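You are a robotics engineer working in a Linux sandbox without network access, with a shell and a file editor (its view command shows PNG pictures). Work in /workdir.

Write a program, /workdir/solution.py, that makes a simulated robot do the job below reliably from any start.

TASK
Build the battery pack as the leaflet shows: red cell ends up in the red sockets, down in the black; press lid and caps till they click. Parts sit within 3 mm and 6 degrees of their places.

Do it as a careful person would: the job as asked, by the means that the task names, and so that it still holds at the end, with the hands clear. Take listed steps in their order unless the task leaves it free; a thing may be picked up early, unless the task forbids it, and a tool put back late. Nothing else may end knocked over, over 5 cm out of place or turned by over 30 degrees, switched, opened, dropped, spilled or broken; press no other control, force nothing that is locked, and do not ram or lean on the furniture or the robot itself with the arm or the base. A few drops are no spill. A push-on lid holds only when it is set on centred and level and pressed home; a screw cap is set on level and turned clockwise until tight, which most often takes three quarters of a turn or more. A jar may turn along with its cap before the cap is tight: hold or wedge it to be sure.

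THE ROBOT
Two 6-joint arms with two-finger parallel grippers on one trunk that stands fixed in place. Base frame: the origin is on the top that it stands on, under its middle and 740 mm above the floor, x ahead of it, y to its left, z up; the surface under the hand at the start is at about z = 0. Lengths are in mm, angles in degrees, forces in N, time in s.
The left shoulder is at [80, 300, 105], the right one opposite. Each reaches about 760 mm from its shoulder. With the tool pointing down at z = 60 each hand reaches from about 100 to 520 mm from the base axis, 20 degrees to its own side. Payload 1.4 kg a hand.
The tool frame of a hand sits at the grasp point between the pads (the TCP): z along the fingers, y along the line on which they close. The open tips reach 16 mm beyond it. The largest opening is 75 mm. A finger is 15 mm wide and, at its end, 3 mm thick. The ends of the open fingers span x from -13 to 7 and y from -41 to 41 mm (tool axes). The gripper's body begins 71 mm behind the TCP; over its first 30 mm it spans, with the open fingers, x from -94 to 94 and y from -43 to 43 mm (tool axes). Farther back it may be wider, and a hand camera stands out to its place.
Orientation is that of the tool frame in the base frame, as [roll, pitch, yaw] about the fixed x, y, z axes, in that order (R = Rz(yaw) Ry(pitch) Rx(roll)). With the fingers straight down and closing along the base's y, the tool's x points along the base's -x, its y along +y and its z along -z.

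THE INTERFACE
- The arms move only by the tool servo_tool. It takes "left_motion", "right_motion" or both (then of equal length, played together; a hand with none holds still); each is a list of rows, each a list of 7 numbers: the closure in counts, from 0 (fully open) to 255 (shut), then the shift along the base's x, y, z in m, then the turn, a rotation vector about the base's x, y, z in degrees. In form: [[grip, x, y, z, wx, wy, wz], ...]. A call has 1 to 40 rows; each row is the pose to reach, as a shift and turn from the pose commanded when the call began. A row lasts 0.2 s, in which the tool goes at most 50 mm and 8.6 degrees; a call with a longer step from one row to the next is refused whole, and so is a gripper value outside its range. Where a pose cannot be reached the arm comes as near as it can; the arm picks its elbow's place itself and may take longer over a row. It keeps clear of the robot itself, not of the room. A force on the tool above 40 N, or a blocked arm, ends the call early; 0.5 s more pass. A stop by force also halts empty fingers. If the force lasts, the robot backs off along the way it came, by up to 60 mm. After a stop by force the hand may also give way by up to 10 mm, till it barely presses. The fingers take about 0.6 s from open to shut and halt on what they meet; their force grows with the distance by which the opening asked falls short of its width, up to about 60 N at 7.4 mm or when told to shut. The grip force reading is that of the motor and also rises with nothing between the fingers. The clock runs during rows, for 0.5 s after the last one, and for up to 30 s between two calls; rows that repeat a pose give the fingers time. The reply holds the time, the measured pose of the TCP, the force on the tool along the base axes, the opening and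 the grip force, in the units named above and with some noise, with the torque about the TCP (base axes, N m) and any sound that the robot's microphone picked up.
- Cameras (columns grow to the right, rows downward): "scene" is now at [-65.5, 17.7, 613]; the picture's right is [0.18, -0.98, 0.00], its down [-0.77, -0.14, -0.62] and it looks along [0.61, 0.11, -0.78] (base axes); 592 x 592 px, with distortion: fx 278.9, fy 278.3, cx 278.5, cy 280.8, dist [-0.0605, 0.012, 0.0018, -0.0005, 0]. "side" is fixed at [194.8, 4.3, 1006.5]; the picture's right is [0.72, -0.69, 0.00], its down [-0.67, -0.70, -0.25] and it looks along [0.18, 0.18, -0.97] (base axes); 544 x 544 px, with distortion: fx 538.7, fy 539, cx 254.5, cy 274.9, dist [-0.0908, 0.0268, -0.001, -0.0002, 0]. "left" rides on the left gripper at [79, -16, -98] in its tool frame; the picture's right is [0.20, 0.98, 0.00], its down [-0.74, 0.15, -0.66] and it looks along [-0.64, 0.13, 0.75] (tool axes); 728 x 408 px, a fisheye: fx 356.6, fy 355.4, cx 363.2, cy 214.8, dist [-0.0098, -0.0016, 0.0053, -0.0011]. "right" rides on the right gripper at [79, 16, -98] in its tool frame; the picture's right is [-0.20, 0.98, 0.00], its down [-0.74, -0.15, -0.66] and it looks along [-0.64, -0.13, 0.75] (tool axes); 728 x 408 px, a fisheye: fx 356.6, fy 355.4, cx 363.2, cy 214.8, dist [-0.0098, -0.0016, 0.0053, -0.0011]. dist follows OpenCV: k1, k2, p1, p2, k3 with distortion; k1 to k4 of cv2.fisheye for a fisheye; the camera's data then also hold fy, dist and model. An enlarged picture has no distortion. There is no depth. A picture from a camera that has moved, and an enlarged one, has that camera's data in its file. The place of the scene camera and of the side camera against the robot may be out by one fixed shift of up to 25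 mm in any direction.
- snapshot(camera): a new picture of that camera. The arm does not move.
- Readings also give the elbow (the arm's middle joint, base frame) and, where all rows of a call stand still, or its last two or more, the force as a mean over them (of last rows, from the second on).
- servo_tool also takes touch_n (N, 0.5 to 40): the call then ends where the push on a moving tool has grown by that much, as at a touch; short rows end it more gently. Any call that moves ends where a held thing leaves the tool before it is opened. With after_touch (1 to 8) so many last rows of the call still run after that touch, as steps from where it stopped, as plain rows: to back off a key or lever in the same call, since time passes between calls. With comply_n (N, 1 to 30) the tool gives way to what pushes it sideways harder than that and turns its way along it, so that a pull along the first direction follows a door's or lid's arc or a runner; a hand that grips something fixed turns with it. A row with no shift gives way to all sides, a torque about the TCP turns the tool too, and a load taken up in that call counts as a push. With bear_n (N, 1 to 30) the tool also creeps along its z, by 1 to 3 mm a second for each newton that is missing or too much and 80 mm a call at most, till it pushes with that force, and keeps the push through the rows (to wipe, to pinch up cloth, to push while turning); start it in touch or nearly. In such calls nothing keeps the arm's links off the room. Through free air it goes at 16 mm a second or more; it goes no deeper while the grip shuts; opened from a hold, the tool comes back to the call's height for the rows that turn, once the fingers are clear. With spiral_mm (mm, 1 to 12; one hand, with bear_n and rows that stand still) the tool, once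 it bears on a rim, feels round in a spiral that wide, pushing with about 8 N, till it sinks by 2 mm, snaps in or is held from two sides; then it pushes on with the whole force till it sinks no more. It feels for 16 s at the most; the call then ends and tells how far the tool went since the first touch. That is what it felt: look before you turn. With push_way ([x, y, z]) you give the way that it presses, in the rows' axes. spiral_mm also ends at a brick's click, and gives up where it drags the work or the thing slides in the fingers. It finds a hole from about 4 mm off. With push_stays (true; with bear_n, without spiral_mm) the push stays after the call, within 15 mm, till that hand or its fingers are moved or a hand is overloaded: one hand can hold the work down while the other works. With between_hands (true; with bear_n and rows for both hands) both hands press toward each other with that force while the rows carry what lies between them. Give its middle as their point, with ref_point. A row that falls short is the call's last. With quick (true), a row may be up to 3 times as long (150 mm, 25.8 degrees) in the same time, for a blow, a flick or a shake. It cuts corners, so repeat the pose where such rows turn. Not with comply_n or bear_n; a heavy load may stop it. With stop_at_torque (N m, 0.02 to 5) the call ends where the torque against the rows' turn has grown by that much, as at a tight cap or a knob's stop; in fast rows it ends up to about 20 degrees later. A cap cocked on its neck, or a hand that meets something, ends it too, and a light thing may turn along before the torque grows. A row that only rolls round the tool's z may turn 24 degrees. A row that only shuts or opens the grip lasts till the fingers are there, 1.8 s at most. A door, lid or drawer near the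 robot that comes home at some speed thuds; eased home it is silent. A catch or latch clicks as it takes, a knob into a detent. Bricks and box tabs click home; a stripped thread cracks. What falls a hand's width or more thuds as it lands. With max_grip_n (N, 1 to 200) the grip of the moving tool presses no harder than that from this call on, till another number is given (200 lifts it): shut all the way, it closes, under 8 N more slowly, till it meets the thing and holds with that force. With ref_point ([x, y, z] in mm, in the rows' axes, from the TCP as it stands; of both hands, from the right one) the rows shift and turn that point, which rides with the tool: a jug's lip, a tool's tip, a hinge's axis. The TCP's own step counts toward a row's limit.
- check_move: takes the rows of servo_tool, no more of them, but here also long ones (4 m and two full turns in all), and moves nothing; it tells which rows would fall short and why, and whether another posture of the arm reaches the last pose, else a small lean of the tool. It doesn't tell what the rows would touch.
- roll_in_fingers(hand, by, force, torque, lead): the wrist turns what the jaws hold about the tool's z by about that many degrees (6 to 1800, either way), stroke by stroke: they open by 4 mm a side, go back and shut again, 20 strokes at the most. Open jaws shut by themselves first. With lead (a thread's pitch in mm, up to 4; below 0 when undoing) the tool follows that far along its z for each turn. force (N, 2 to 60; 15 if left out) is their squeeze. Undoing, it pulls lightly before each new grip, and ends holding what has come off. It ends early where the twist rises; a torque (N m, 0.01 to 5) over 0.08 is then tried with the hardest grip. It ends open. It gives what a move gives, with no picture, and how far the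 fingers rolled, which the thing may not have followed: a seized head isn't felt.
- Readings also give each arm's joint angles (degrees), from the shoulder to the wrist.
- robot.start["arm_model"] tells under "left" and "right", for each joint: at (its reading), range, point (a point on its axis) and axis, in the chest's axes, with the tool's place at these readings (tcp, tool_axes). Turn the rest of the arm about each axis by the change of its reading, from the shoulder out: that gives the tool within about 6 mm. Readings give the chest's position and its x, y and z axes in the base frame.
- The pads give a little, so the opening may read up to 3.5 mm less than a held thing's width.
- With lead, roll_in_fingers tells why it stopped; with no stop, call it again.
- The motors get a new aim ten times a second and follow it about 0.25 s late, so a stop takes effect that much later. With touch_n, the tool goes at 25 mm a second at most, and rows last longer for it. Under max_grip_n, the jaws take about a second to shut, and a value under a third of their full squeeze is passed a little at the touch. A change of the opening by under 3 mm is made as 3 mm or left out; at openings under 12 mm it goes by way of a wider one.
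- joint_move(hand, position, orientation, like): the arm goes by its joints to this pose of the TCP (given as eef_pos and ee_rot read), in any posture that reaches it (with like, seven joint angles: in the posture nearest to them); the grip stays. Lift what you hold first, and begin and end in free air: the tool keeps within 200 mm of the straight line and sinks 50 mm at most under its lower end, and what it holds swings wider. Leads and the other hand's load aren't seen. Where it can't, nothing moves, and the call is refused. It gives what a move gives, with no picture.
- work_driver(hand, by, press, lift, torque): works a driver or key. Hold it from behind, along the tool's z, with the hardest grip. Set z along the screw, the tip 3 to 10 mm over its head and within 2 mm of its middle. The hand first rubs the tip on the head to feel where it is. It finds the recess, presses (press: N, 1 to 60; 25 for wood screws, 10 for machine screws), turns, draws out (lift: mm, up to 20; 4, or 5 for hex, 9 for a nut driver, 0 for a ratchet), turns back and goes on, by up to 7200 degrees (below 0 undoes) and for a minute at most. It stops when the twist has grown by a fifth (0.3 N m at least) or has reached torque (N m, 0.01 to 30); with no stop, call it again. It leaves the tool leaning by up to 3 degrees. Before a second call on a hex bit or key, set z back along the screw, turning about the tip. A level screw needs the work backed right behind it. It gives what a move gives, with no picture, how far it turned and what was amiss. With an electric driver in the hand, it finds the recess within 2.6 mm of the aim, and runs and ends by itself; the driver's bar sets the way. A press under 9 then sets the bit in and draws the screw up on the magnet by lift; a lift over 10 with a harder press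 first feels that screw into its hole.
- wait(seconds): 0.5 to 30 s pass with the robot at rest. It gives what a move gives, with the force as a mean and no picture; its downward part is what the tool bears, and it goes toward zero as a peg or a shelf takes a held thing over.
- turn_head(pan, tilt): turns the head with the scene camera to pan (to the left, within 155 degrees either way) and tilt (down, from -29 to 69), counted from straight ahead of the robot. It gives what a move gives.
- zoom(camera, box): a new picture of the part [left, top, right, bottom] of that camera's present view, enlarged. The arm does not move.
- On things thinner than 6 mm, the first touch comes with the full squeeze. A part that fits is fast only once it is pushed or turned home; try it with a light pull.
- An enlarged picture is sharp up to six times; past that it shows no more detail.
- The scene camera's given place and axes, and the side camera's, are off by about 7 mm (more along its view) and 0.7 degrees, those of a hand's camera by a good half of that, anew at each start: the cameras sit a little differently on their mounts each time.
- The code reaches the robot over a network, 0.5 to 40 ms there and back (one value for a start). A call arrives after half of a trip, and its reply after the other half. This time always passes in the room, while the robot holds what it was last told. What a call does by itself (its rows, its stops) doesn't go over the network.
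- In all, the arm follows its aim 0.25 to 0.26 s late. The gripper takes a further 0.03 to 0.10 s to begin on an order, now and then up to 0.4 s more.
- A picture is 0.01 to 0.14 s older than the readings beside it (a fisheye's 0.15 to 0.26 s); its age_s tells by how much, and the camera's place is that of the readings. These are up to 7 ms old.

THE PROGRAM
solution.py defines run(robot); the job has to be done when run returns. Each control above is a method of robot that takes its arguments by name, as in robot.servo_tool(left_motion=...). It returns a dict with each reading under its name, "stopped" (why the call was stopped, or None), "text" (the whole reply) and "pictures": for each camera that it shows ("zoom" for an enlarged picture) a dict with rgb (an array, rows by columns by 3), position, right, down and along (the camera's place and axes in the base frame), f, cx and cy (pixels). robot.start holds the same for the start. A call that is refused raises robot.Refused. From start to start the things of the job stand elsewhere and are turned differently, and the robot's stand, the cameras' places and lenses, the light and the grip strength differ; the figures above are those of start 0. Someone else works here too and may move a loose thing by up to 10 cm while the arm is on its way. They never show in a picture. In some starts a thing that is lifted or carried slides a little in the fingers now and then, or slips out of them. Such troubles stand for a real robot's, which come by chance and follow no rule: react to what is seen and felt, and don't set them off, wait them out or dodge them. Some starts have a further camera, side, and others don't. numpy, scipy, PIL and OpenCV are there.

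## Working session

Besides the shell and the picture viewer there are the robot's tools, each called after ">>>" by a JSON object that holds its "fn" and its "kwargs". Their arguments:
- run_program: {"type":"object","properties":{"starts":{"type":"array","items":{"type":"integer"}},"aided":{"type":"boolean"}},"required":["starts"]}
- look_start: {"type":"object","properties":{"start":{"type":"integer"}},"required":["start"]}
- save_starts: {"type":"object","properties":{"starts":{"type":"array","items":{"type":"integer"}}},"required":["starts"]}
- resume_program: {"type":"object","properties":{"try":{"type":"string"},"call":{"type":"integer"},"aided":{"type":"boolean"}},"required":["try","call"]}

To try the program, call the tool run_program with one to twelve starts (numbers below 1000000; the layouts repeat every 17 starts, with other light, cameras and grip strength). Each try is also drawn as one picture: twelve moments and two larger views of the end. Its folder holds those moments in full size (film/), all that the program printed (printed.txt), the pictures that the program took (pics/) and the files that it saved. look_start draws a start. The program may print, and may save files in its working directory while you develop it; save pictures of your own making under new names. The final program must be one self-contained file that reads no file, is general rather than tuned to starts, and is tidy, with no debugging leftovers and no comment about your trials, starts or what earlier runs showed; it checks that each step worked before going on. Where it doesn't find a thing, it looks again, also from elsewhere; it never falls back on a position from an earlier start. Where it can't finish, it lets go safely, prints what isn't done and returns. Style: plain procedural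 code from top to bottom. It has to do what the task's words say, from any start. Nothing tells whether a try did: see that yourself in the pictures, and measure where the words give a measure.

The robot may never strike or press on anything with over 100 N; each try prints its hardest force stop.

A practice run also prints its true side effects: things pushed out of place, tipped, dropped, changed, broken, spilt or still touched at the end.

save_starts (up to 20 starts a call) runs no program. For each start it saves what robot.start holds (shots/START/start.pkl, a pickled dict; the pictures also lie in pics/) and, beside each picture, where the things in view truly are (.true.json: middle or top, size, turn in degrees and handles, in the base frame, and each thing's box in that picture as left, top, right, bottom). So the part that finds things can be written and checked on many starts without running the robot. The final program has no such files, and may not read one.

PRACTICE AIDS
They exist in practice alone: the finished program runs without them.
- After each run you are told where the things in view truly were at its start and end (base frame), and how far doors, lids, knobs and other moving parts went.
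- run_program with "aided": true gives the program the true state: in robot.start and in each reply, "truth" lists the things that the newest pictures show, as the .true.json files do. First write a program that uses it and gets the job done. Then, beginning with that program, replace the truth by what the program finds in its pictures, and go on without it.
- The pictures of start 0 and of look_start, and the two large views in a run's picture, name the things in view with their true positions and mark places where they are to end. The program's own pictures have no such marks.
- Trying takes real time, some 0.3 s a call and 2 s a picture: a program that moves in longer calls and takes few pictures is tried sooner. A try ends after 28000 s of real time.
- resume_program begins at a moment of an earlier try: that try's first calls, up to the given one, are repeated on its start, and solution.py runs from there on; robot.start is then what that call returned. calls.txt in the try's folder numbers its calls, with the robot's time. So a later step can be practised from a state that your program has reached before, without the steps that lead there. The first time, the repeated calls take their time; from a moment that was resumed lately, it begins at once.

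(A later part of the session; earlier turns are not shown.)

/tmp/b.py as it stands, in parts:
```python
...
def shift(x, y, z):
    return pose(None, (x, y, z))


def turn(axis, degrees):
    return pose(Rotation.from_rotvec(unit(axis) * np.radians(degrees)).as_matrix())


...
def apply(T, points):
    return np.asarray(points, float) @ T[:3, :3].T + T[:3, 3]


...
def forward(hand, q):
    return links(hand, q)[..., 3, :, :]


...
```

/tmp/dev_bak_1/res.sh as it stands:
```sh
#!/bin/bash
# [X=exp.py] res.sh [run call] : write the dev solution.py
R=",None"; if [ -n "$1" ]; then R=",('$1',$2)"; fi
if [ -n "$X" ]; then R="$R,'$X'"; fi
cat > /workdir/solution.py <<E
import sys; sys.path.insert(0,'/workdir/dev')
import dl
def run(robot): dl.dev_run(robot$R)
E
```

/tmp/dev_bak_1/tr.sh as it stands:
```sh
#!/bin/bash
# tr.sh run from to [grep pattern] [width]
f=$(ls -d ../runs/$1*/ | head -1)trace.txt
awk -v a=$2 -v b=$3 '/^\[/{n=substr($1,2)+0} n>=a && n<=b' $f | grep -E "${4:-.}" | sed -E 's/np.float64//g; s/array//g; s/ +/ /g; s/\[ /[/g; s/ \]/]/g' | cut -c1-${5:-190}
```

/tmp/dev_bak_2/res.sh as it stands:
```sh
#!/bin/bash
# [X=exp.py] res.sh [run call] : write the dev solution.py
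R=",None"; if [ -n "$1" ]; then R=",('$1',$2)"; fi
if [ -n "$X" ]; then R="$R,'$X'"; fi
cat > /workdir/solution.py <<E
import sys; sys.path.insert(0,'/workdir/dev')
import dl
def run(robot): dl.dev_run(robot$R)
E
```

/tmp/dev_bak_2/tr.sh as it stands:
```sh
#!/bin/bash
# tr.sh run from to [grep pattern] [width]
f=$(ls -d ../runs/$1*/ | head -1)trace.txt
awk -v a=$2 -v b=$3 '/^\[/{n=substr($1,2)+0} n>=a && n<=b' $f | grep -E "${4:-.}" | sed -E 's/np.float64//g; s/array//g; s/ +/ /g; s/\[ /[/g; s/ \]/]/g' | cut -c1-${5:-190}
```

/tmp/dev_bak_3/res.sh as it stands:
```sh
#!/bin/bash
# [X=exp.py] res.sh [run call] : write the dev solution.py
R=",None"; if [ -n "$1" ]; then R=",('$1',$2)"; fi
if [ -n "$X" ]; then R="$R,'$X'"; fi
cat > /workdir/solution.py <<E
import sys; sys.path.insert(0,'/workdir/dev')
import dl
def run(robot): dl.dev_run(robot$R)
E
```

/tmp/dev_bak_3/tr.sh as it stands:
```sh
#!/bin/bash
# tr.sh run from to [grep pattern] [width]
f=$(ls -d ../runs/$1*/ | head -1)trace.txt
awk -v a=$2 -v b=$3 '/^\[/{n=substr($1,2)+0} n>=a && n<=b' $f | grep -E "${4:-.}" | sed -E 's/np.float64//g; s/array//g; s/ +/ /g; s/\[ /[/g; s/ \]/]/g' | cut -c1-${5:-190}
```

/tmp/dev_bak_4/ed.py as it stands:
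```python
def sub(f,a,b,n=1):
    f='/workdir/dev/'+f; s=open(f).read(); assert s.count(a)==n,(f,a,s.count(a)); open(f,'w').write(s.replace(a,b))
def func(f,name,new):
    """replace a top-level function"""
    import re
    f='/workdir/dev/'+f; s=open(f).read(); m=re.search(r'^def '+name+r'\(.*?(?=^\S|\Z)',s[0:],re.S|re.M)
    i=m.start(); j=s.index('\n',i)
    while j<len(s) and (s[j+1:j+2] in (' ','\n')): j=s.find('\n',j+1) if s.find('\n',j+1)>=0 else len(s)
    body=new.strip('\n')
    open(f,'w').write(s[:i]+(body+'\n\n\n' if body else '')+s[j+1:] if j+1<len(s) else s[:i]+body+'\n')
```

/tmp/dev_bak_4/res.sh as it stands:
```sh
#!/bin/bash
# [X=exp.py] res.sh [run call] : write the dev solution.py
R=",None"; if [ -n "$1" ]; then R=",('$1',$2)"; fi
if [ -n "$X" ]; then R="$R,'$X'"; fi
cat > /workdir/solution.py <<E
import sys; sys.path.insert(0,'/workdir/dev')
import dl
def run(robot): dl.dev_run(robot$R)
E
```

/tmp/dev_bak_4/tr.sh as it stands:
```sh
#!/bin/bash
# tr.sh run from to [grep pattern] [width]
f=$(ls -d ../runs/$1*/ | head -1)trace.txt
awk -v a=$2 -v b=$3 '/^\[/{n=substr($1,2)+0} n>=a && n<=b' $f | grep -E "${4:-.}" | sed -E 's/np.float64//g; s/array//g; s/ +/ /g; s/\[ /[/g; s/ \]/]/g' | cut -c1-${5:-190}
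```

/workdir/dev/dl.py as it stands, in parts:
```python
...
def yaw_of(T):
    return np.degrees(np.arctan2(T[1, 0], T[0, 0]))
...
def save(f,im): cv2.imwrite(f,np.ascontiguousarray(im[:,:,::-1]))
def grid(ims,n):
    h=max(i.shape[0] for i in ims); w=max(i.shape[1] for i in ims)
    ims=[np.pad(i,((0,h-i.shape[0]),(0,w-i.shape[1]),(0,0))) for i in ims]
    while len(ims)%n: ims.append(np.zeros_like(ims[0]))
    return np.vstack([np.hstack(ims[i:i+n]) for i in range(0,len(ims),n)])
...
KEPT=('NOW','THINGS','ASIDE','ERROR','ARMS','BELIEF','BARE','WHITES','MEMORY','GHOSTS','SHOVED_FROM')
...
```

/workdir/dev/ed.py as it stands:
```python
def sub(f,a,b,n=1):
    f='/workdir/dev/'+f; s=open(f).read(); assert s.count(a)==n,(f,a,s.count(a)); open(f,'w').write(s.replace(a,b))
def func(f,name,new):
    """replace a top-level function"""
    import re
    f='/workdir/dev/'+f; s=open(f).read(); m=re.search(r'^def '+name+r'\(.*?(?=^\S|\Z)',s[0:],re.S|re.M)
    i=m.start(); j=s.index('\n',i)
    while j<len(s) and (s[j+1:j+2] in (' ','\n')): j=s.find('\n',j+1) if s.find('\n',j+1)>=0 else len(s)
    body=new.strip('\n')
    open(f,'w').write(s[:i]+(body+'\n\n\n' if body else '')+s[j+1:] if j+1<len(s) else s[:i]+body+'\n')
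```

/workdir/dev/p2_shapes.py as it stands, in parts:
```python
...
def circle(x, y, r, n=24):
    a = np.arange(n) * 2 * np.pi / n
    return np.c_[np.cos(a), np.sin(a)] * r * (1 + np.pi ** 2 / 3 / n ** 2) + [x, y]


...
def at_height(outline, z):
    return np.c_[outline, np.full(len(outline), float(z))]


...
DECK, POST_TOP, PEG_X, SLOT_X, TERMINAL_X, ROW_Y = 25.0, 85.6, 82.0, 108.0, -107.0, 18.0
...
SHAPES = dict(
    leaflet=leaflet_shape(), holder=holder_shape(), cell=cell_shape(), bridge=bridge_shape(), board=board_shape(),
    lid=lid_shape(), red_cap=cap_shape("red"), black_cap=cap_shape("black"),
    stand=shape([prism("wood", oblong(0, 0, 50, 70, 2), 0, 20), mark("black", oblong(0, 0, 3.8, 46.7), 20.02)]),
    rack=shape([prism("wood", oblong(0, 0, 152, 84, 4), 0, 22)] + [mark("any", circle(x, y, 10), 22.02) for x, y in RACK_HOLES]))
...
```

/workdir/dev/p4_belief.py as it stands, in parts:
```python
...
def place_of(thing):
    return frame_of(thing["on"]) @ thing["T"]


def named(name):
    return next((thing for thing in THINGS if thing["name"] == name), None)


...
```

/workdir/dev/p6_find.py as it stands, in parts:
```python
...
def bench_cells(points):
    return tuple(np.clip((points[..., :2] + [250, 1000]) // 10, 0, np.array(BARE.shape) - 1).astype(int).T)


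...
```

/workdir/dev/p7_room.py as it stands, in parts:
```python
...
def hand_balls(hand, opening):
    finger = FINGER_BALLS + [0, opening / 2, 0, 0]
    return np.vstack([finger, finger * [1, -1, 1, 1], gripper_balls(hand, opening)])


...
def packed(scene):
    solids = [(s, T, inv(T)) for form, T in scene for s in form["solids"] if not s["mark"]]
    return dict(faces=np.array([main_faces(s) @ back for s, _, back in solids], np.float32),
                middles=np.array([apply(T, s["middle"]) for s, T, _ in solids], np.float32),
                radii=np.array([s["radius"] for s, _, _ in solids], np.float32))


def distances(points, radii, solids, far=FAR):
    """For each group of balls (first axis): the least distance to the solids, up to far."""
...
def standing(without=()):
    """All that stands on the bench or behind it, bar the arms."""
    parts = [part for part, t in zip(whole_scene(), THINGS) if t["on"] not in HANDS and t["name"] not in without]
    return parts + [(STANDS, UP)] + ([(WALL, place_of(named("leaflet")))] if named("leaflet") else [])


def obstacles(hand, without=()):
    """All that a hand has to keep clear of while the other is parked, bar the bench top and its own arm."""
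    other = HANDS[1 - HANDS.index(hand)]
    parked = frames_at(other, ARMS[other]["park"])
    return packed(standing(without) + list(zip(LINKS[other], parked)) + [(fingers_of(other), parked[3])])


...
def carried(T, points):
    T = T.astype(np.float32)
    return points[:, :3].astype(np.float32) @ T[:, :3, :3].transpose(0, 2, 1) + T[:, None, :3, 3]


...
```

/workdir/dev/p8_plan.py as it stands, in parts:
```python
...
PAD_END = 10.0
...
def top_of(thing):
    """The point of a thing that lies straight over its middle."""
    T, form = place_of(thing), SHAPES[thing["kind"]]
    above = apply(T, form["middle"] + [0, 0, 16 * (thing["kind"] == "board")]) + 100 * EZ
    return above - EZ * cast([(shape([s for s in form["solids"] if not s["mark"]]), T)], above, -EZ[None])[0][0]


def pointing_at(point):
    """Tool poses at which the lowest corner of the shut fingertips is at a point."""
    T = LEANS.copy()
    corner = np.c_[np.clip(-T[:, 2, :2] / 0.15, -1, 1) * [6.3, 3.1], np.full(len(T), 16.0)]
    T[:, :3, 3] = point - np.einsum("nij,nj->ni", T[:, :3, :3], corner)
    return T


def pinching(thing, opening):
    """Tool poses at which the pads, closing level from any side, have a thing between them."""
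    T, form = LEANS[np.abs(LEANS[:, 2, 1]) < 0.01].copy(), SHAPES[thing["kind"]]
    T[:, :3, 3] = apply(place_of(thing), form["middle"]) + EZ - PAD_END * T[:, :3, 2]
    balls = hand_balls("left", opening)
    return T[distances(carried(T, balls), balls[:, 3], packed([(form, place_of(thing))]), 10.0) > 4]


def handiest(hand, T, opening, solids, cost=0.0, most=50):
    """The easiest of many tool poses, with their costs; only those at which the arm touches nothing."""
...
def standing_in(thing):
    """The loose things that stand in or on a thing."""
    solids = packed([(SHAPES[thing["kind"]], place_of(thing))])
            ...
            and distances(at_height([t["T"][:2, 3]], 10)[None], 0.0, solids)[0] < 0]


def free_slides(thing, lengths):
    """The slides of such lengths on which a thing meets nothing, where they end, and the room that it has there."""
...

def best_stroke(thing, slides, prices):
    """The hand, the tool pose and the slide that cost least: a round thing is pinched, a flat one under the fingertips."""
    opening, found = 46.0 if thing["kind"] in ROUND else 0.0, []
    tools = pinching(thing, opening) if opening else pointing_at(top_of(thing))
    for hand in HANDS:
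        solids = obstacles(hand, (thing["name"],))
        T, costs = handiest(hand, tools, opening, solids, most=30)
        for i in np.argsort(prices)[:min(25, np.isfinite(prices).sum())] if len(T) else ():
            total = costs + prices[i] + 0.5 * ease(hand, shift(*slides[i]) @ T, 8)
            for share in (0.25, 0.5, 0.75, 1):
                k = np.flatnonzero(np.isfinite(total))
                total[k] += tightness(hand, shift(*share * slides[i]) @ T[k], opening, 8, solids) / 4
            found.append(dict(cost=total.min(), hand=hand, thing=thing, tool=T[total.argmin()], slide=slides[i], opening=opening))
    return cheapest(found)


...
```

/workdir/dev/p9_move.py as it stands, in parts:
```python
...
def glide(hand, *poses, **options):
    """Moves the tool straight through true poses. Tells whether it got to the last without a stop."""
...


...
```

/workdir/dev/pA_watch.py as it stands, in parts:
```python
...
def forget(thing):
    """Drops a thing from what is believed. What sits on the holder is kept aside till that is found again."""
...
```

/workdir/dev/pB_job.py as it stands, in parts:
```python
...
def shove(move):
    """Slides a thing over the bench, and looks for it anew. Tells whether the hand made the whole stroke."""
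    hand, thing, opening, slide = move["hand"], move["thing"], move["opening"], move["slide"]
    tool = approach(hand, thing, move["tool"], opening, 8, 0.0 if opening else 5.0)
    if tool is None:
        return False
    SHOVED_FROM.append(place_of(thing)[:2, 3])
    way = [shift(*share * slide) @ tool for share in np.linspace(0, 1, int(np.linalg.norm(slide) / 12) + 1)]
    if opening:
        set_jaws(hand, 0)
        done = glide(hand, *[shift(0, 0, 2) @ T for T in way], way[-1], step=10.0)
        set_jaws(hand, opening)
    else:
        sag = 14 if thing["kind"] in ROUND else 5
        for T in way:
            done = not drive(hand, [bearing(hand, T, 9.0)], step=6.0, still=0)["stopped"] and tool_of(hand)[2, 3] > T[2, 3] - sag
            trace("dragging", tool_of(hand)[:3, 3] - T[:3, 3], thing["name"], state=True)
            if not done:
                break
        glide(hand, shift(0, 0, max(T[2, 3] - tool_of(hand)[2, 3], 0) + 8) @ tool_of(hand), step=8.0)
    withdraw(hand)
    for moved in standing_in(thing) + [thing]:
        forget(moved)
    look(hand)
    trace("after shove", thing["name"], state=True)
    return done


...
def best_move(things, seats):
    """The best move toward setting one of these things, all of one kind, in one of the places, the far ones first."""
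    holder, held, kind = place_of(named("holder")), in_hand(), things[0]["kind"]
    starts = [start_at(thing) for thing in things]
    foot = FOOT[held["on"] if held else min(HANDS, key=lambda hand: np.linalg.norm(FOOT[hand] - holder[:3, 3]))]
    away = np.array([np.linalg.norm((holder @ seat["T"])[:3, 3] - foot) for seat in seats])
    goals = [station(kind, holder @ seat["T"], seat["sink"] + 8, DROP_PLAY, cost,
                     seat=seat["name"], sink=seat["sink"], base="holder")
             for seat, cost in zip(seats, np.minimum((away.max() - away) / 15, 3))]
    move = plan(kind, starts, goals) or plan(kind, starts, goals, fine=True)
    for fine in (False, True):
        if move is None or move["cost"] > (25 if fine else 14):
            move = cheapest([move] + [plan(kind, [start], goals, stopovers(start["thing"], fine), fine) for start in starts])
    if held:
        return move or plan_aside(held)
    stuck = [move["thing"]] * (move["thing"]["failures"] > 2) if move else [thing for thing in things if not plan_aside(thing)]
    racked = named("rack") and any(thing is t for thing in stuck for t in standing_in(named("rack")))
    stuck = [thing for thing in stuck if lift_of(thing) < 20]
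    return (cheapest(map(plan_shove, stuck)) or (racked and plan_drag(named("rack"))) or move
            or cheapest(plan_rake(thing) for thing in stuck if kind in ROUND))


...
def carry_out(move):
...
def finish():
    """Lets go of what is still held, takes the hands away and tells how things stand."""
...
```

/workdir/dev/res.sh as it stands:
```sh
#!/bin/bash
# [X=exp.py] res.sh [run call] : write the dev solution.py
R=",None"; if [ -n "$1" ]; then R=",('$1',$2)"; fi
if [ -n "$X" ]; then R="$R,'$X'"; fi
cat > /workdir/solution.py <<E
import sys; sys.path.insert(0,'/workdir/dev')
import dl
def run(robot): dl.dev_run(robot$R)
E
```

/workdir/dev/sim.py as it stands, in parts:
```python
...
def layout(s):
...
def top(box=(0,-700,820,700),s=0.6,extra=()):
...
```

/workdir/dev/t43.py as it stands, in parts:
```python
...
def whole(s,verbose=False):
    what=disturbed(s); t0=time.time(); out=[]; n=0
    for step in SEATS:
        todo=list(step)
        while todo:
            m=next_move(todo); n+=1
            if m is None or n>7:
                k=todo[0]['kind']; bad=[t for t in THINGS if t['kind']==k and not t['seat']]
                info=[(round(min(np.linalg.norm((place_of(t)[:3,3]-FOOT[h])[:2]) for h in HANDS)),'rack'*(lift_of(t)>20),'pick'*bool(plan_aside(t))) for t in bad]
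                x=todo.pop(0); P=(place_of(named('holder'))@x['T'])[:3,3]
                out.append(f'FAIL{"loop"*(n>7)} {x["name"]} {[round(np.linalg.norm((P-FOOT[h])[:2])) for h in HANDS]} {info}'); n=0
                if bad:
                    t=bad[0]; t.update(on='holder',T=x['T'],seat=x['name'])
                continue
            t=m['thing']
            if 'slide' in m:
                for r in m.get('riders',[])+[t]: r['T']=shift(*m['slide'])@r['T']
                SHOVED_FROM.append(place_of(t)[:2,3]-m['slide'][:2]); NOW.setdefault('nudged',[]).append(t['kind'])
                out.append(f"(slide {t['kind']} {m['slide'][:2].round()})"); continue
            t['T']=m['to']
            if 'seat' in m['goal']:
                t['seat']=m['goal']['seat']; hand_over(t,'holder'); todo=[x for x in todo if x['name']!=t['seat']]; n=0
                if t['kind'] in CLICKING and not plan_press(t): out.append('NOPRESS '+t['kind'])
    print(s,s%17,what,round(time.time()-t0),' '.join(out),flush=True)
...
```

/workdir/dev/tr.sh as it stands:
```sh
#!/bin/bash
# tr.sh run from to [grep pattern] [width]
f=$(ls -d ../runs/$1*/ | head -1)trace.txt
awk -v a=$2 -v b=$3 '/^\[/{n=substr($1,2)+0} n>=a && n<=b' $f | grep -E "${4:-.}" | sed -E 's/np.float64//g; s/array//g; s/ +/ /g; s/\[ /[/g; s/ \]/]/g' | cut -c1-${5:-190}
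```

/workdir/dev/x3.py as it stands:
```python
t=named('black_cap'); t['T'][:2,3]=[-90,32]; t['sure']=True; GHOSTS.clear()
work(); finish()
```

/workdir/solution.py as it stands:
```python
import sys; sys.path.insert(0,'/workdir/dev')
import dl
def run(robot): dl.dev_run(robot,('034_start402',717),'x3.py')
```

View /tmp/a.png

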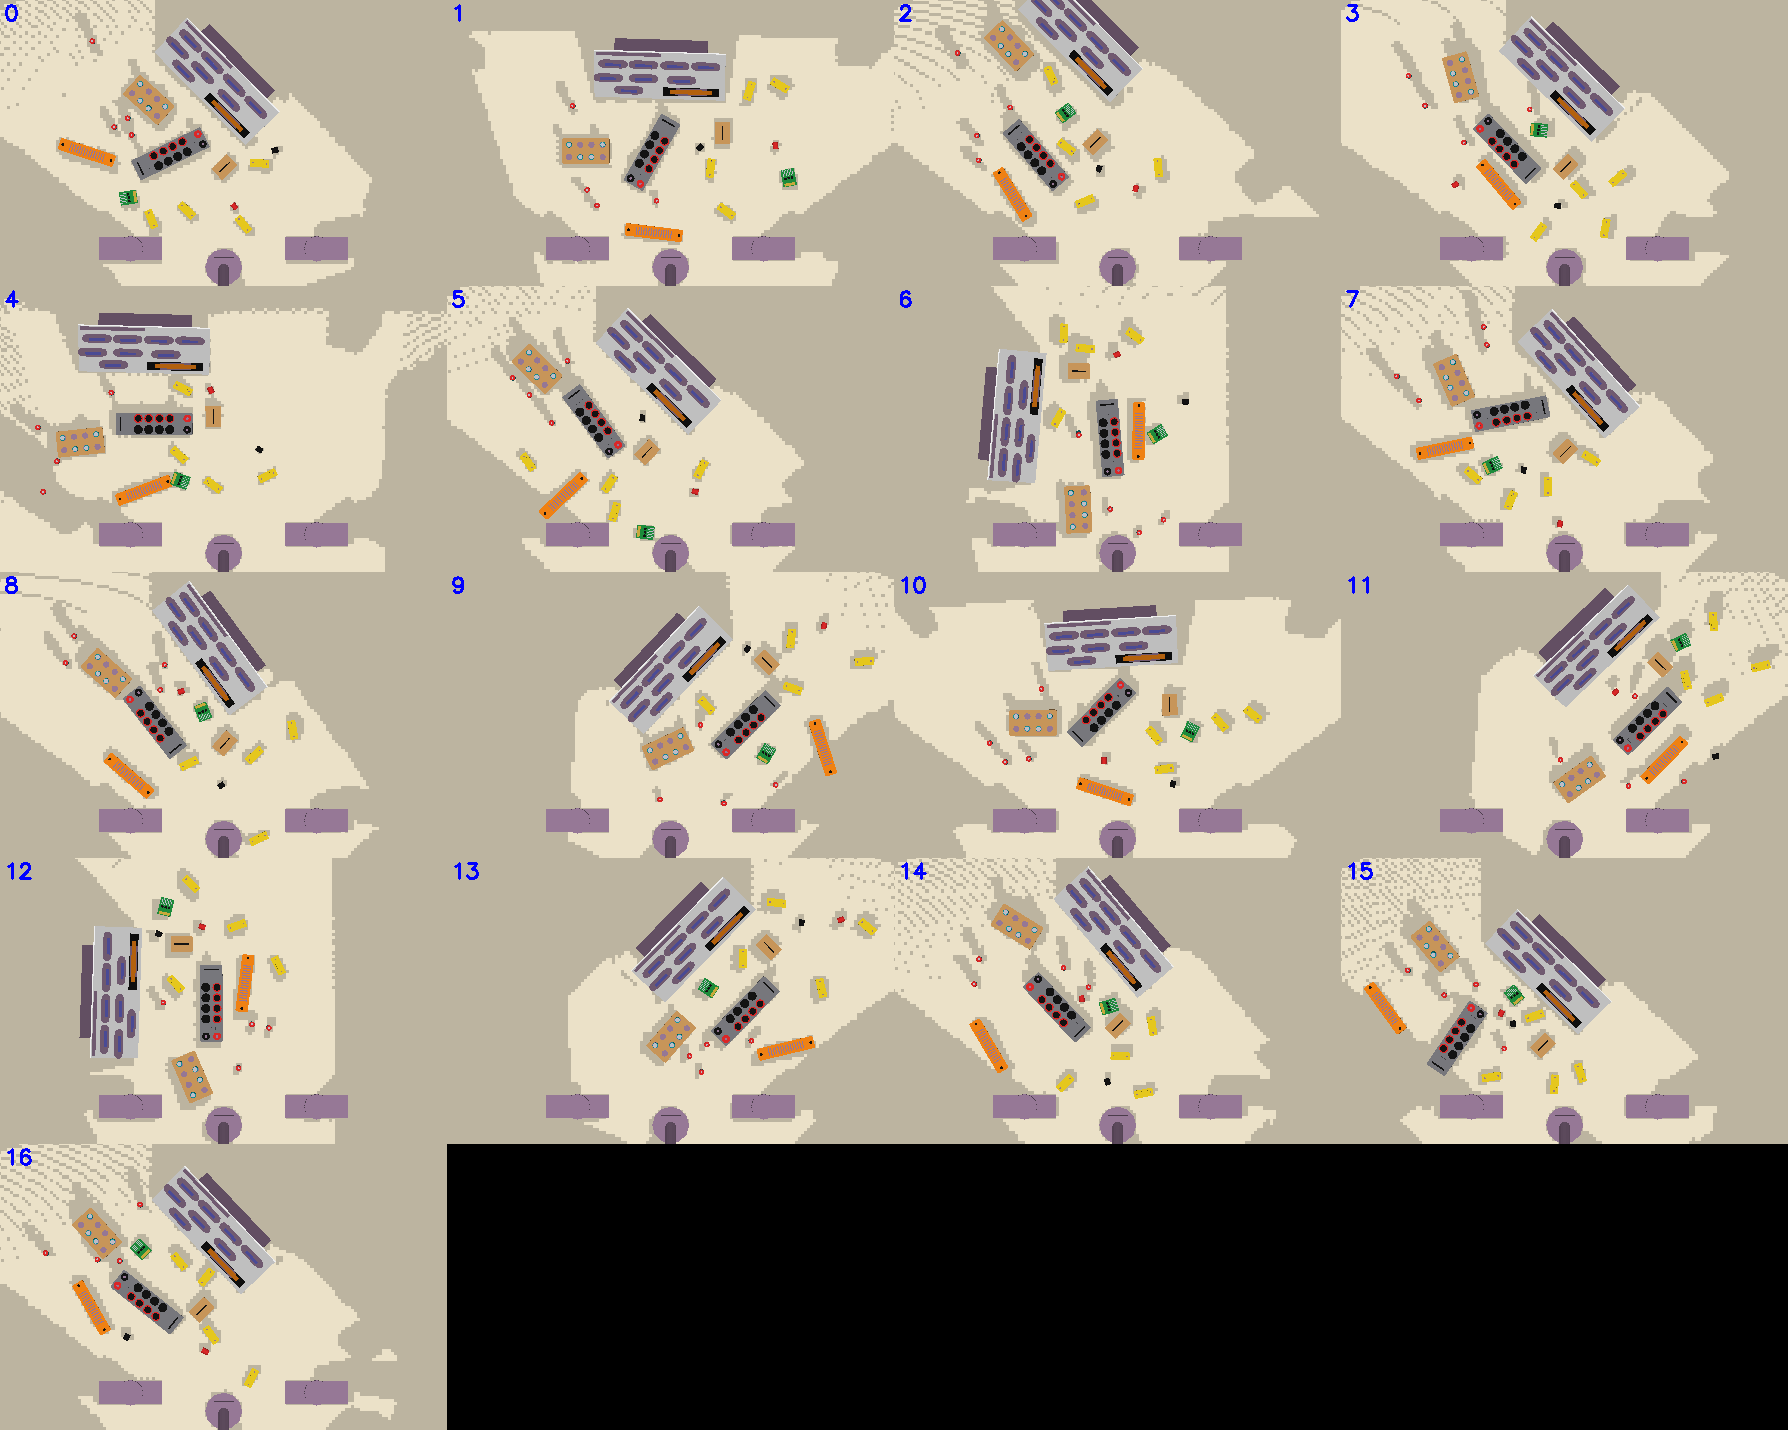

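```bash
cd /workdir/dev; cat > t47.py <<'E'
# offline: one layout's things with another's robot stand
from sim import *
import time, t43
from matplotlib.path import Path
def mixed(s):
    rng=np.random.default_rng(s)
    while True:
        a,b=rng.integers(17,size=2)
        layout(b); Lb,Hb=place_of(named('leaflet')),place_of(named('holder')); cells=np.argwhere(BARE); hull=np.zeros(BARE.shape,np.uint8); cv2.fillConvexPoly(hull,cv2.convexHull(cells[:,::-1].astype(np.int32)),1)
        park={h:ARMS[h]['park'].copy() for h in HANDS}
        layout(a); La,Ha=place_of(named('leaflet')),place_of(named('holder'))
        M=shift(*Hb[:2,3]+rng.normal(size=2)*8,0)@turn(EZ,yaw_of(Lb)-yaw_of(La))@shift(*-Ha[:2,3],0)
        for t in THINGS:
            if t['on'] is None: t['T']=M@t['T']
        for h in HANDS: ERROR[h][6:12]=rng.normal(size=6)*[1,1,1,2,2,2]; ERROR[h][:3]=rng.normal(size=3)*[4,4,1]
        far=lambda t:min(np.linalg.norm((place_of(t)[:3,3]-FOOT[h])[:2]) for h in HANDS)
        st=packed([(STANDS,UP)]); pts=lambda t:apply(place_of(t),SKINS[t['kind']]['points'])
        racked=standing_in(named('rack'))
        if any(far(t)>735 for t in racked) or any(distances(pts(named(k))[None],0.,st)[0]<12 for k in FIXTURES): continue
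        for t in [t for t in THINGS if t['kind'] not in FIXTURES and not any(t is r for r in racked)]:
            T0=t['T']; others=packed(standing((t['name'],)))
            for i in range(400):
                if far(t)<730 and distances(pts(t)[None],0.,others if i else st)[0]>12 and hull[bench_cells(place_of(t)[None,:3,3])][0] and place_of(t)[0,3]>20: break
                t['T']=shift(*rng.normal(size=2)*(20+i),0)@T0
        G=np.c_[np.argwhere(np.ones_like(BARE))*10.+[-245,-995],np.full(BARE.size,3.)]
        BARE[:]=(hull>0)&(distances(G[:,None],0.,packed(standing()))>8).reshape(BARE.shape)
        for h in HANDS:
            ARMS[h]['park']=park[h]; ARMS[h]['read']=ARMS[h]['aim']=forward(h,park[h])
        return f'{a}x{b}'
t43.disturbed=mixed
if __name__=='__main__':
    for a in sys.argv[1:]: t43.whole(int(a))
E
sed -i 's/^from matplotlib.path import Path$//' t47.py
python - <<'E'
from ed import *
sub('t43.py',"for r in m.get('riders',[])+[t]: r['T']=shift(*m['slide'])@r['T']","for r in standing_in(t)+[t]: r['T']=shift(*m['slide'])@r['T']")
E
export OMP_NUM_THREADS=1; nohup python t47.py $(seq 2000 2119) > /tmp/t47a.txt 2>&1 &
sleep 570; cut -c1-250 /tmp/t47a.txt
```

```text
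2000 11 4x9 13 
2001 12 0x7 12 
2002 13 14x15 25 (slide board [30. 17.])
2003 14 13x5 14 
2004 15 12x10 15 (slide board [-108.  -63.])
2005 16 5x12 64 FAIL bridge at (51, 0) [379, 457] [(709, '', '')] (slide board [-155.  -41.]) FAIL red cap at (-107, -18) [516, 563] [(709, '', '')]
2006 0 2x14 23 
2007 1 6x12 57 (slide bridge [-139.  -80.]) (slide red_cap [-35. -61.]) (slide red_cap [-139.  -80.])
2008 2 11x15 16 
2009 3 15x3 9 
2010 4 13x4 16 
2011 5 12x12 75 (slide bridge [-42. -42.]) (slide bridge [ -63. -108.]) (slide red_cap [-52. -30.]) (slide black_cap [-125.    0.])
2012 6 14x4 31 (slide board [ 9. 34.]) (slide board [  0. 125.])
2013 7 8x4 55 (slide bridge [-155.  -41.]) (slide board [-34.   9.]) (slide red_cap [-34.   9.])
2014 8 6x15 10 
2015 9 13x8 17 
2016 10 3x16 16 
2017 11 7x16 14 
2018 12 5x8 11 
2019 13 5x2 12 
2020 14 0x7 15 
```

```bash
cd /workdir/dev; ./tr.sh 034_start426 0 60 'MOVE' 150 | head -2; cat > x4.py <<'E'
h=named('holder'); slides,ends,room=free_slides(h,(85,)); print(slides,room)
m=best_stroke(h,slides,-room/10); carry_out(m)
finish()
E
```

```text
[29] MOVE left cell 4 None [394.53 327.46 37.42] -> cell at (51, 18) [423.89 50.64 39.37] tilt 20 20 grasp [3.42 0. -32.4]
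[42] MOVE left cell 4 left [394.62 327.02 66.06] -> cell at (51, 18) [423.87 50.17 39.43] tilt 20 20 grasp [3.55 0.01 -32.8]
```

```bash
cd /workdir/dev; X=x4.py ./res.sh 034_start426 29
```

```text
(no output)
```

>>> {"fn": "resume_program", "kwargs": {"try": "034_start426", "call": 29, "aided": true}}

```text
start 426: the program ran to its end; ended at 154 s after 26 calls; force stops 0; side effects: none; picture: runs/037_start426/film.png
truly, at the start (base frame, mm): cell holder middle [372.0, 58.0, 48.0], turned -30.0 degrees; pack cell middle [216.0, 44.0, 33.0], turned -14.0 degrees; pack cell middle [524.0, 312.0, 33.0], turned 179.0 degrees; pack cell middle [253.0, 267.0, 33.0], turned 33.0 degrees; pack cell middle [202.0, 235.0, 33.0], turned 160.0 degrees; pack cell middle [398.0, 324.0, 38.0], turned -90.0 degrees; pack cell middle [358.0, 288.0, 38.0], turned -90.0 degrees; pack cell middle [358.0, 252.0, 38.0], turned -90.0 degrees; pack cell middle [398.0, 216.0, 38.0], turned -90.0 degrees; contact bridge middle [320.0, -130.0, 12.0], turned 83.0 degrees; contact bridge middle [569.0, -258.0, 12.0], turned 72.0 degrees; contact bridge middle [180.0, -180.0, 12.0], turned 143.0 degrees; contact bridge middle [586.0, -357.0, 12.0], turned 148.0 degrees; balancer board middle [287.0, -381.0, 7.0], turned 10.0 degrees; pack lid middle [113.0, 54.0, 5.0], turned -97.0 degrees; red terminal cap middle [391.0, -340.0, 9.0], turned 97.0 degrees
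truly, at the end (base frame, mm): cell holder middle [355.0, 69.0, 48.0], turned -30.0 degrees; pack cell middle [216.0, 44.0, 33.0], turned -14.0 degrees; pack cell middle [524.0, 312.0, 33.0], turned 179.0 degrees; pack cell middle [253.0, 267.0, 33.0], turned 33.0 degrees; pack cell middle [202.0, 235.0, 33.0], turned 160.0 degrees; pack cell middle [398.0, 324.0, 38.0], turned -90.0 degrees; pack cell middle [358.0, 288.0, 38.0], turned -90.0 degrees; pack cell middle [358.0, 252.0, 38.0], turned -90.0 degrees; pack cell middle [398.0, 216.0, 38.0], turned -90.0 degrees; contact bridge middle [320.0, -130.0, 12.0], turned 83.0 degrees; contact bridge middle [569.0, -258.0, 12.0], turned 72.0 degrees; contact bridge middle [180.0, -180.0, 12.0], turned 143.0 degrees; contact bridge middle [586.0, -357.0, 12.0], turned 148.0 degrees; balancer board middle [287.0, -381.0, 7.0], turned 10.0 degrees; pack lid middle [113.0, 54.0, 5.0], turned -97.0 degrees; red terminal cap middle [391.0, -340.0, 9.0], turned 97.0 degrees
[[-42.5   73.61   0.  ]
 [-60.1   60.1    0.  ]
 [-73.61  42.5    0.  ]
 [-82.1   22.     0.  ]
 [-85.     0.     0.  ]
 [ -0.   -85.     0.  ]
 [ 22.   -82.1    0.  ]] [26.   23.68 33.1  24.29  8.72  8.36 19.68]
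Not done: cell at (-51, 18); cell at (-17, 18); cell at (17, 18); cell at (51, 18); cell at (-51, -18); cell at (-17, -18); cell at (17, -18); cell at (51, -18); bridge at (-51, 0); bridge at (-17, 0); bridge at (17, 0); bridge at (51, 0); board at (108, 0); lid at (0, 0); red cap at (-107, -18); black cap at (-107, 18).
calls 55 real 55 clock 153.7
```

```bash
cd /workdir/dev; ./tr.sh 037_start426 29 60 'MOVE|dragging|drive|forget|adopt' 190 | tail -22; tail -n +22 /tmp/t47a.txt | cut -c1-250
```

```text
[42] drive left rows 6 off [0.06 -0.15 -0.12] [-0.43 -0.51 0.38] F [0.4 0. 1.5] w 0.0 {'touch_n': 20.0} 
[43] drive left rows 3 off [-1.41 -0.62 -0.1] [1.21 -4.81 5.13] F [2.6 -0.4 10.1] w 0.0 
[43] dragging [-2.58 1.68 -1.12] holder
[44] drive left rows 3 off [-2.71 -2.3 0.12] [9.86 -10.28 5.48] F [4.6 -1.7 6.2] w 0.0 
[44] dragging [5.96 -3.91 -0.74] holder
[45] drive left rows 3 off [-3.22 -3.06 0.8] [14.8 -12.88 5.62] F [5.2 -2.6 3.6] w 0.0 
[45] dragging [10.85 -6.58 -0.49] holder
[46] drive left rows 3 off [-3.14 -3.13 0.9] [14.55 -12.68 5.47] F [4.9 -2.1 2.5] w 0.0 
[46] dragging [11.01 -5.87 -0.45] holder
[47] drive left rows 3 off [-3.22 -3.32 0.8] [15.8 -12.58 5.23] F [5.1 -2.7 4.2] w 0.0 
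[47] dragging [11.89 -6.24 -0.52] holder
[48] drive left rows 3 off [-3.21 -3.3 0.71] [15.9 -13.1 5.19] F [6.1 -4.5 3.8] w 0.0 
[48] dragging [12.33 -6.35 -0.38] holder
[49] drive left rows 3 off [-4.01 -4.33 1.15] [20.13 -16. 7.47] F [7.4 -4.7 7.6] w 0.0 
[49] dragging [16.92 -8.85 1.97] holder
[50] drive left rows 3 off [-4.65 -4.94 1.48] [23.61 -18.1 9.05] F [9.6 -3.7 9.7] w 0.0 
[50] dragging [20.2 -11.23 3.66] holder
[51] drive left rows 7 off [-0.07 -0.07 -0.] [0.2 -0.69 -0.08] F [-0.8 1.4 -0.2] w 0.0 
[52] drive left rows 7 off [-0. 0.14 0.] [0.11 -1.18 -1.07] F [-0.7 0.4 -2.5] w 0.0 
[52] forget holder [370.69 59.73 0.08]
[53] adopt holder [352.97 69.94 0.03] 0.95 402 None
[55] drive left rows 41 off [-0.34 -0.25 0.06] [-0.09 -0.57 -0.86] F [1.9 0.1 -1.] w 0.0 
2021 15 12x12 63 (slide bridge [-87.  23.]) (slide red_cap [-25. -25.]) (slide red_cap [ -63. -108.]) (slide black_cap [-125.    0.])
2022 16 12x4 11 
2023 0 8x1 41 (slide bridge [-155.  -41.]) (slide red_cap [-32. 121.])
2024 1 4x11 33 (slide red_cap [-113.  113.])
2025 2 7x16 15 
2026 3 14x3 19 
2027 4 10x0 12 
2028 5 4x4 16 
```

```bash
cd /workdir/dev; python - <<'E'
from ed import *
func('p8_plan.py','standing_in','''def riders_of(thing):
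    """The things that stand in the rack or sit on the holder."""
    solids = packed([(SHAPES[thing["kind"]], place_of(thing))])
    return [t for t in THINGS if t["on"] not in HANDS and t["kind"] not in FIXTURES and thing["kind"] in FIXTURES
            and distances(at_height([place_of(t)[:2, 3]], 10)[None], 0.0, solids)[0] < 0]


def by_a_post(holder):
    """Tool poses at which the pads have the top of one of the holder's posts between them, or else the lid on that."""
    load = [holder] + riders_of(holder)
    T = place_of(holder) @ np.array([shift(x, 0, 77) @ turn(EZ, yaw) @ turn(EY, 180 + lean) @ shift(0, 0, -PAD_END)
                                     for x in (-PEG_X, PEG_X) for yaw in (0, 180) for lean in range(-60, 61, 5)])
    balls = hand_balls("left", 43 if any(t["kind"] == "lid" for t in load) else 29)
    return T[distances(carried(T, balls), balls[:, 3], packed([(SHAPES[t["kind"]], place_of(t)) for t in load]), 2.0) > 0.4]
''')
sub('p8_plan.py','standing_in(thing)','riders_of(thing)')
sub('p8_plan.py','''def best_stroke(thing, slides, prices):
    """The hand, the tool pose and the slide that cost least: a round thing is pinched, a flat one under the fingertips."""
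    opening, found = 46.0 if thing["kind"] in ROUND else 0.0, []
    tools = pinching(thing, opening) if opening else pointing_at(top_of(thing))
    for hand in HANDS:
        solids = obstacles(hand, (thing["name"],))
        T, costs = handiest(hand, tools, opening, solids, most=30)
''','''def best_stroke(thing, slides, prices):
    """The hand, the tool pose and the slide that cost least. A flat thing goes under the fingertips, others are pinched."""
    opening, found = 56.0 if thing["kind"] == "holder" else 46.0 if thing["kind"] in ROUND else 0.0, []
    tools = by_a_post(thing) if thing["kind"] == "holder" else pinching(thing, opening) if opening else pointing_at(top_of(thing))
    for hand in HANDS:
        T, costs = handiest(hand, tools, opening, obstacles(hand, (thing["name"],)), most=30)
        solids = obstacles(hand, [t["name"] for t in [thing] + riders_of(thing)])
''')
sub('pB_job.py','standing_in(named("rack"))','riders_of(named("rack"))')
sub('pB_job.py','''    for moved in standing_in(thing) + [thing]:
        forget(moved)''','''    for moved in [t for t in riders_of(thing) if not t["seat"]] + [thing]:
        forget(moved)''')
sub('pB_job.py','''glide(hand, *[shift(0, 0, 2) @ T for T in way], way[-1], step=10.0)''','''glide(hand, *[shift(0, 0, 2 * (thing["kind"] in ROUND)) @ T for T in way], way[-1], step=10.0)''')
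sub('t43.py','standing_in(t)+[t]',"[x for x in riders_of(t) if x['on'] is None]+[t]")
sub('t47.py','standing_in(','riders_of(')
E
grep -n "PEG_X *=\|PEG_X," p2_shapes.py | head -2; X=x4.py ./res.sh 034_start426 29
```

```text
75:DECK, POST_TOP, PEG_X, SLOT_X, TERMINAL_X, ROW_Y = 25.0, 85.6, 82.0, 108.0, -107.0, 18.0
88:              prism("grey", oblong(side * PEG_X, 0, 12, 26, 2), DECK, POST_TOP),
```

>>> {"fn": "resume_program", "kwargs": {"try": "034_start426", "call": 29, "aided": true}}

```text
start 426: the program ran to its end; ended at 156 s after 25 calls; force stops 0; side effects: none; picture: runs/038_start426/film.png
truly, at the start (base frame, mm): cell holder middle [372.0, 58.0, 48.0], turned -30.0 degrees; pack cell middle [216.0, 44.0, 33.0], turned -14.0 degrees; pack cell middle [524.0, 312.0, 33.0], turned 179.0 degrees; pack cell middle [253.0, 267.0, 33.0], turned 33.0 degrees; pack cell middle [202.0, 235.0, 33.0], turned 160.0 degrees; pack cell middle [398.0, 324.0, 38.0], turned -90.0 degrees; pack cell middle [358.0, 288.0, 38.0], turned -90.0 degrees; pack cell middle [358.0, 252.0, 38.0], turned -90.0 degrees; pack cell middle [398.0, 216.0, 38.0], turned -90.0 degrees; contact bridge middle [320.0, -130.0, 12.0], turned 83.0 degrees; contact bridge middle [569.0, -258.0, 12.0], turned 72.0 degrees; contact bridge middle [180.0, -180.0, 12.0], turned 143.0 degrees; contact bridge middle [586.0, -357.0, 12.0], turned 148.0 degrees; balancer board middle [287.0, -381.0, 7.0], turned 10.0 degrees; pack lid middle [113.0, 54.0, 5.0], turned -97.0 degrees; red terminal cap middle [391.0, -340.0, 9.0], turned 97.0 degrees
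truly, at the end (base frame, mm): cell holder middle [311.0, 96.0, 48.0], turned -30.0 degrees; pack cell middle [216.0, 44.0, 33.0], turned -14.0 degrees; pack cell middle [524.0, 312.0, 33.0], turned 179.0 degrees; pack cell middle [253.0, 267.0, 33.0], turned 33.0 degrees; pack cell middle [202.0, 235.0, 33.0], turned 160.0 degrees; pack cell middle [398.0, 324.0, 38.0], turned -90.0 degrees; pack cell middle [358.0, 288.0, 38.0], turned -90.0 degrees; pack cell middle [358.0, 252.0, 38.0], turned -90.0 degrees; pack cell middle [398.0, 216.0, 38.0], turned -90.0 degrees; contact bridge middle [320.0, -130.0, 12.0], turned 83.0 degrees; contact bridge middle [569.0, -258.0, 12.0], turned 72.0 degrees; contact bridge middle [180.0, -180.0, 12.0], turned 143.0 degrees; contact bridge middle [586.0, -357.0, 12.0], turned 148.0 degrees; balancer board middle [287.0, -381.0, 7.0], turned 10.0 degrees; pack lid middle [113.0, 54.0, 5.0], turned -97.0 degrees; red terminal cap middle [391.0, -340.0, 9.0], turned 97.0 degrees
[[-42.5   73.61   0.  ]
 [-60.1   60.1    0.  ]
 [-73.61  42.5    0.  ]
 [-82.1   22.     0.  ]
 [-85.     0.     0.  ]
 [ -0.   -85.     0.  ]
 [ 22.   -82.1    0.  ]] [26.   23.68 33.1  24.29  8.72  8.36 19.68]
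Not done: cell at (-51, 18); cell at (-17, 18); cell at (17, 18); cell at (51, 18); cell at (-51, -18); cell at (-17, -18); cell at (17, -18); cell at (51, -18); bridge at (-51, 0); bridge at (-17, 0); bridge at (17, 0); bridge at (51, 0); board at (108, 0); lid at (0, 0); red cap at (-107, -18); black cap at (-107, 18).
calls 54 real 54 clock 156.1
```

```bash
cd /workdir/dev; pgrep -af t47; wc -l /tmp/t47a.txt; grep -E "FAIL|NOPRESS" /tmp/t47a.txt | cut -c1-330; cat ../solution.py
```

```text
78 /tmp/t47a.txt
2005 16 5x12 64 FAIL bridge at (51, 0) [379, 457] [(709, '', '')] (slide board [-155.  -41.]) FAIL red cap at (-107, -18) [516, 563] [(709, '', '')]
2030 7 1x6 152 FAIL bridge at (17, 0) [424, 462] [(730, '', ''), (650, '', '')] FAIL bridge at (51, 0) [421, 496] [(650, '', '')] (slide board [-155.  -41.]) (slide board [-121.  -32.]) FAIL board at (108, 0) [423, 552] [(414, '', 'pick')] FAIL red cap at (-107, -18) [473, 347] [(728, '', '')]
2031 8 10x6 124 (slide bridge [ -80. -139.]) FAIL bridge at (17, 0) [411, 440] [(708, '', '')] (slide board [-155.  -41.])
2039 16 14x10 54 (slide board [  0. 125.]) (slide board [-32. 121.]) FAIL red cap at (-107, -18) [351, 568] [(509, '', '')]
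2040 0 10x11 58 (slide bridge [-160.    0.]) FAIL board at (108, 0) [600, 211] [(487, '', 'pick')]
2051 11 8x9 146 (slide bridge [-139.  -80.]) (slide bridge [-155.   41.]) FAIL bridge at (-51, 0) [587, 287] [(729, '', '')]
2057 0 11x16 14 FAIL black cap at (-107, 18) [370, 702] [(79, '', '')]
2064 7 7x11 23 FAIL board at (108, 0) [688, 431] [(282, '', 'pick')] (slide red_cap [-155.   41.])
import sys; sys.path.insert(0,'/workdir/dev')
import dl
def run(robot): dl.dev_run(robot,('034_start426',29),'x4.py')
```

```bash
cd /workdir/dev; sed -n '/^def riders_of/,/^def raking/p' p8_plan.py; sed -n '/^def best_move/,/^def carry_out/p' pB_job.py
```

```text
def riders_of(thing):
    """The things that stand in the rack or sit on the holder."""
    solids = packed([(SHAPES[thing["kind"]], place_of(thing))])
    return [t for t in THINGS if t["on"] not in HANDS and t["kind"] not in FIXTURES and thing["kind"] in FIXTURES
            and distances(at_height([place_of(t)[:2, 3]], 10)[None], 0.0, solids)[0] < 0]


def by_a_post(holder):
    """Tool poses at which the pads have the top of one of the holder's posts between them, or else the lid on that."""
    load = [holder] + riders_of(holder)
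    T = place_of(holder) @ np.array([shift(x, 0, 77) @ turn(EZ, yaw) @ turn(EY, 180 + lean) @ shift(0, 0, -PAD_END)
                                     for x in (-PEG_X, PEG_X) for yaw in (0, 180) for lean in range(-60, 61, 5)])
    balls = hand_balls("left", 43 if any(t["kind"] == "lid" for t in load) else 29)
    return T[distances(carried(T, balls), balls[:, 3], packed([(SHAPES[t["kind"]], place_of(t)) for t in load]), 2.0) > 0.4]


def free_slides(thing, lengths):
    """The slides of such lengths on which a thing meets nothing, where they end, and the room that it has there."""
    points = apply(place_of(thing), SKINS[thing["kind"]]["points"][:120])
    others = packed(standing([t["name"] for t in [thing] + riders_of(thing)]))
    slides = np.array([apply(turn(EZ, way), length * EX) for way in range(0, 360, 15) for length in lengths])
    shares = np.array([0, 0.1, 0.25, 0.4, 0.55, 0.7, 0.85, 1])
    room = np.array([distances(points + share * slides[:, None], 0.0, others) for share in shares])
    free = np.all(room >= np.minimum(room[0] - 1.5 + 8 * shares[:, None], 7), 0)
    return slides[free], top_of(thing) + slides[free], room[-1, free]


def best_stroke(thing, slides, prices):
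    """The hand, the tool pose and the slide that cost least. A flat thing goes under the fingertips, others are pinched."""
    opening, found = 56.0 if thing["kind"] == "holder" else 46.0 if thing["kind"] in ROUND else 0.0, []
    tools = by_a_post(thing) if thing["kind"] == "holder" else pinching(thing, opening) if opening else pointing_at(top_of(thing))
    for hand in HANDS:
        T, costs = handiest(hand, tools, opening, obstacles(hand, (thing["name"],)), most=30)
        solids = obstacles(hand, [t["name"] for t in [thing] + riders_of(thing)])
        for i in np.argsort(prices)[:min(25, np.isfinite(prices).sum())] if len(T) else ():
            total = costs + prices[i] + 0.5 * ease(hand, shift(*slides[i]) @ T, 8)
            for share in (0.25, 0.5, 0.75, 1):
                k = np.flatnonzero(np.isfinite(total))
                total[k] += tightness(hand, shift(*share * slides[i]) @ T[k], opening, 8, solids) / 4
            found.append(dict(cost=total.min(), hand=hand, thing=thing, tool=T[total.argmin()], slide=slides[i], opening=opening))
    return cheapest(found)


def awkwardness(points):
    """How far points are from the distance at which an arm works best."""
    return np.min([np.abs(np.linalg.norm(points[:, :2] - FOOT[hand][:2], axis=1) - 360) for hand in HANDS], 0)


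def plan_shove(thing):
    """A way to slide a thing that can't be taken up to a better place."""
    slides, ends, room = free_slides(thing, (35, 60, 90, 125, 160))
    prices = (np.maximum(awkwardness(ends), 80) - 2 * np.minimum(room, 45) + 0.1 * np.linalg.norm(slides, axis=1)) / 25
    for spot in SHOVED_FROM:
        prices += 6 * (np.linalg.norm(ends[:, :2] - spot, axis=1) < 30)
    bare = cv2.blur(BARE.astype(np.float32), (5, 5))[bench_cells(ends)] > 0.3
    return best_stroke(thing, slides, np.where(bare & (bench_room(ends) > 70), prices, np.inf))


def plan_drag(rack):
    """A way to draw the rack a little nearer, though never 4 cm from where it stood."""
    slides, ends, _ = free_slides(rack, (18, 34))
    gain = awkwardness(top_of(rack)[None]) - awkwardness(ends)
    for spot in SHOVED_FROM:
        if np.linalg.norm(spot - top_of(rack)[:2]) < 60:
            gain *= np.linalg.norm(ends[:, :2] - spot, axis=1) < 38
    return best_stroke(rack, slides, np.where(gain > 8, -gain / 4, np.inf))


def raking(thing, beyond):
def best_move(things, seats):
    """The best move toward setting one of these things, all of one kind, in one of the places, the far ones first."""
    holder, held, kind = place_of(named("holder")), in_hand(), things[0]["kind"]
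    starts = [start_at(thing) for thing in things]
    foot = FOOT[held["on"] if held else min(HANDS, key=lambda hand: np.linalg.norm(FOOT[hand] - holder[:3, 3]))]
    away = np.array([np.linalg.norm((holder @ seat["T"])[:3, 3] - foot) for seat in seats])
    goals = [station(kind, holder @ seat["T"], seat["sink"] + 8, DROP_PLAY, cost,
                     seat=seat["name"], sink=seat["sink"], base="holder")
             for seat, cost in zip(seats, np.minimum((away.max() - away) / 15, 3))]
    move = plan(kind, starts, goals) or plan(kind, starts, goals, fine=True)
    for fine in (False, True):
        if move is None or move["cost"] > (25 if fine else 14):
            move = cheapest([move] + [plan(kind, [start], goals, stopovers(start["thing"], fine), fine) for start in starts])
    if held:
        return move or plan_aside(held)
    stuck = [move["thing"]] * (move["thing"]["failures"] > 2) if move else [thing for thing in things if not plan_aside(thing)]
    racked = named("rack") and any(thing is t for thing in stuck for t in riders_of(named("rack")))
    stuck = [thing for thing in stuck if lift_of(thing) < 20]
    return (cheapest(map(plan_shove, stuck)) or (racked and plan_drag(named("rack"))) or move
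            or cheapest(plan_rake(thing) for thing in stuck if kind in ROUND))


def wanted_for(seats):
    return [t for t in THINGS if not t["seat"] and t["on"] not in HANDS and any(seat["kind"] == t["kind"] for seat in seats)]


def next_move(seats):
    held, kinds = in_hand(), [seat["kind"] for seat in seats]
    if held and (held["failures"] > 2 or held["kind"] not in kinds):
        return plan_aside(held)
    loose = [held] if held else wanted_for(seats)
    for kind in dict.fromkeys(t["kind"] for t in sorted(loose, key=lambda t: (t["failures"] > 4, kinds.index(t["kind"])))):
        move = best_move([t for t in loose if t["kind"] == kind], [seat for seat in seats if seat["kind"] == kind])
        if move:
            return move
    return None


def carry_out(move):
```

```bash
cd /workdir/dev; mkdir -p fails; python - <<'E'
from ed import *
sub('t43.py','''                k=todo[0]['kind']; bad=''','''                pickle.dump(({k:getattr(dl,k) for k in KEPT},[x['name'] for x in todo]),open(f'/workdir/dev/fails/{s}_{sum("FAIL" in o for o in out)}.pkl','wb'))
                k=todo[0]['kind']; bad=''')
E
cat > t48.py <<'E'
from sim import *
def load(n):
    S,names=pickle.load(open(f'/workdir/dev/fails/{n}.pkl','rb'))
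    for k,v in S.items():
        g=getattr(dl,k)
        if isinstance(g,dict): g.clear(); g.update(v)
        else: g[:]=v
    return [x for st in SEATS for x in st if x['name'] in names]
if __name__=='__main__':
    ims=[]
    for a in sys.argv[1:]:
        todo=load(a); s=0.45; im=top((-60,-720,900,720),s).copy(); cv2.putText(im,a+' '+todo[0]['kind'],(4,20),0,0.7,(0,0,255),2)
        for t in THINGS:
            if t['kind']==todo[0]['kind'] and not t['seat']:
                p=place_of(t)[:2,3]; cv2.circle(im,(int((720-p[1])*s),int((900-p[0])*s)),22,(255,0,0),1)
        ims.append(im)
    save('/tmp/a.png',grid(ims,3))
E
export OMP_NUM_THREADS=1; timeout 575 python t47.py 2005 2039 2040 2057 2064 | cut -c1-200; ls fails
```

```text
2005 16 5x12 71 FAIL bridge at (51, 0) [379, 457] [(709, '', '')] (slide board [-155.  -41.]) FAIL red cap at (-107, -18) [516, 563] [(709, '', '')]
2039 16 14x10 53 (slide board [  0. 125.]) (slide board [-32. 121.]) FAIL red cap at (-107, -18) [351, 568] [(509, '', '')]
2040 0 10x11 60 (slide bridge [-160.    0.]) FAIL board at (108, 0) [600, 211] [(487, '', 'pick')]
2057 0 11x16 16 FAIL black cap at (-107, 18) [370, 702] [(79, '', '')]
2064 7 7x11 27 FAIL board at (108, 0) [688, 431] [(282, '', 'pick')] (slide red_cap [-155.   41.])
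2005_0.pkl
2005_1.pkl
2039_0.pkl
2040_0.pkl
2057_0.pkl
2064_0.pkl
```

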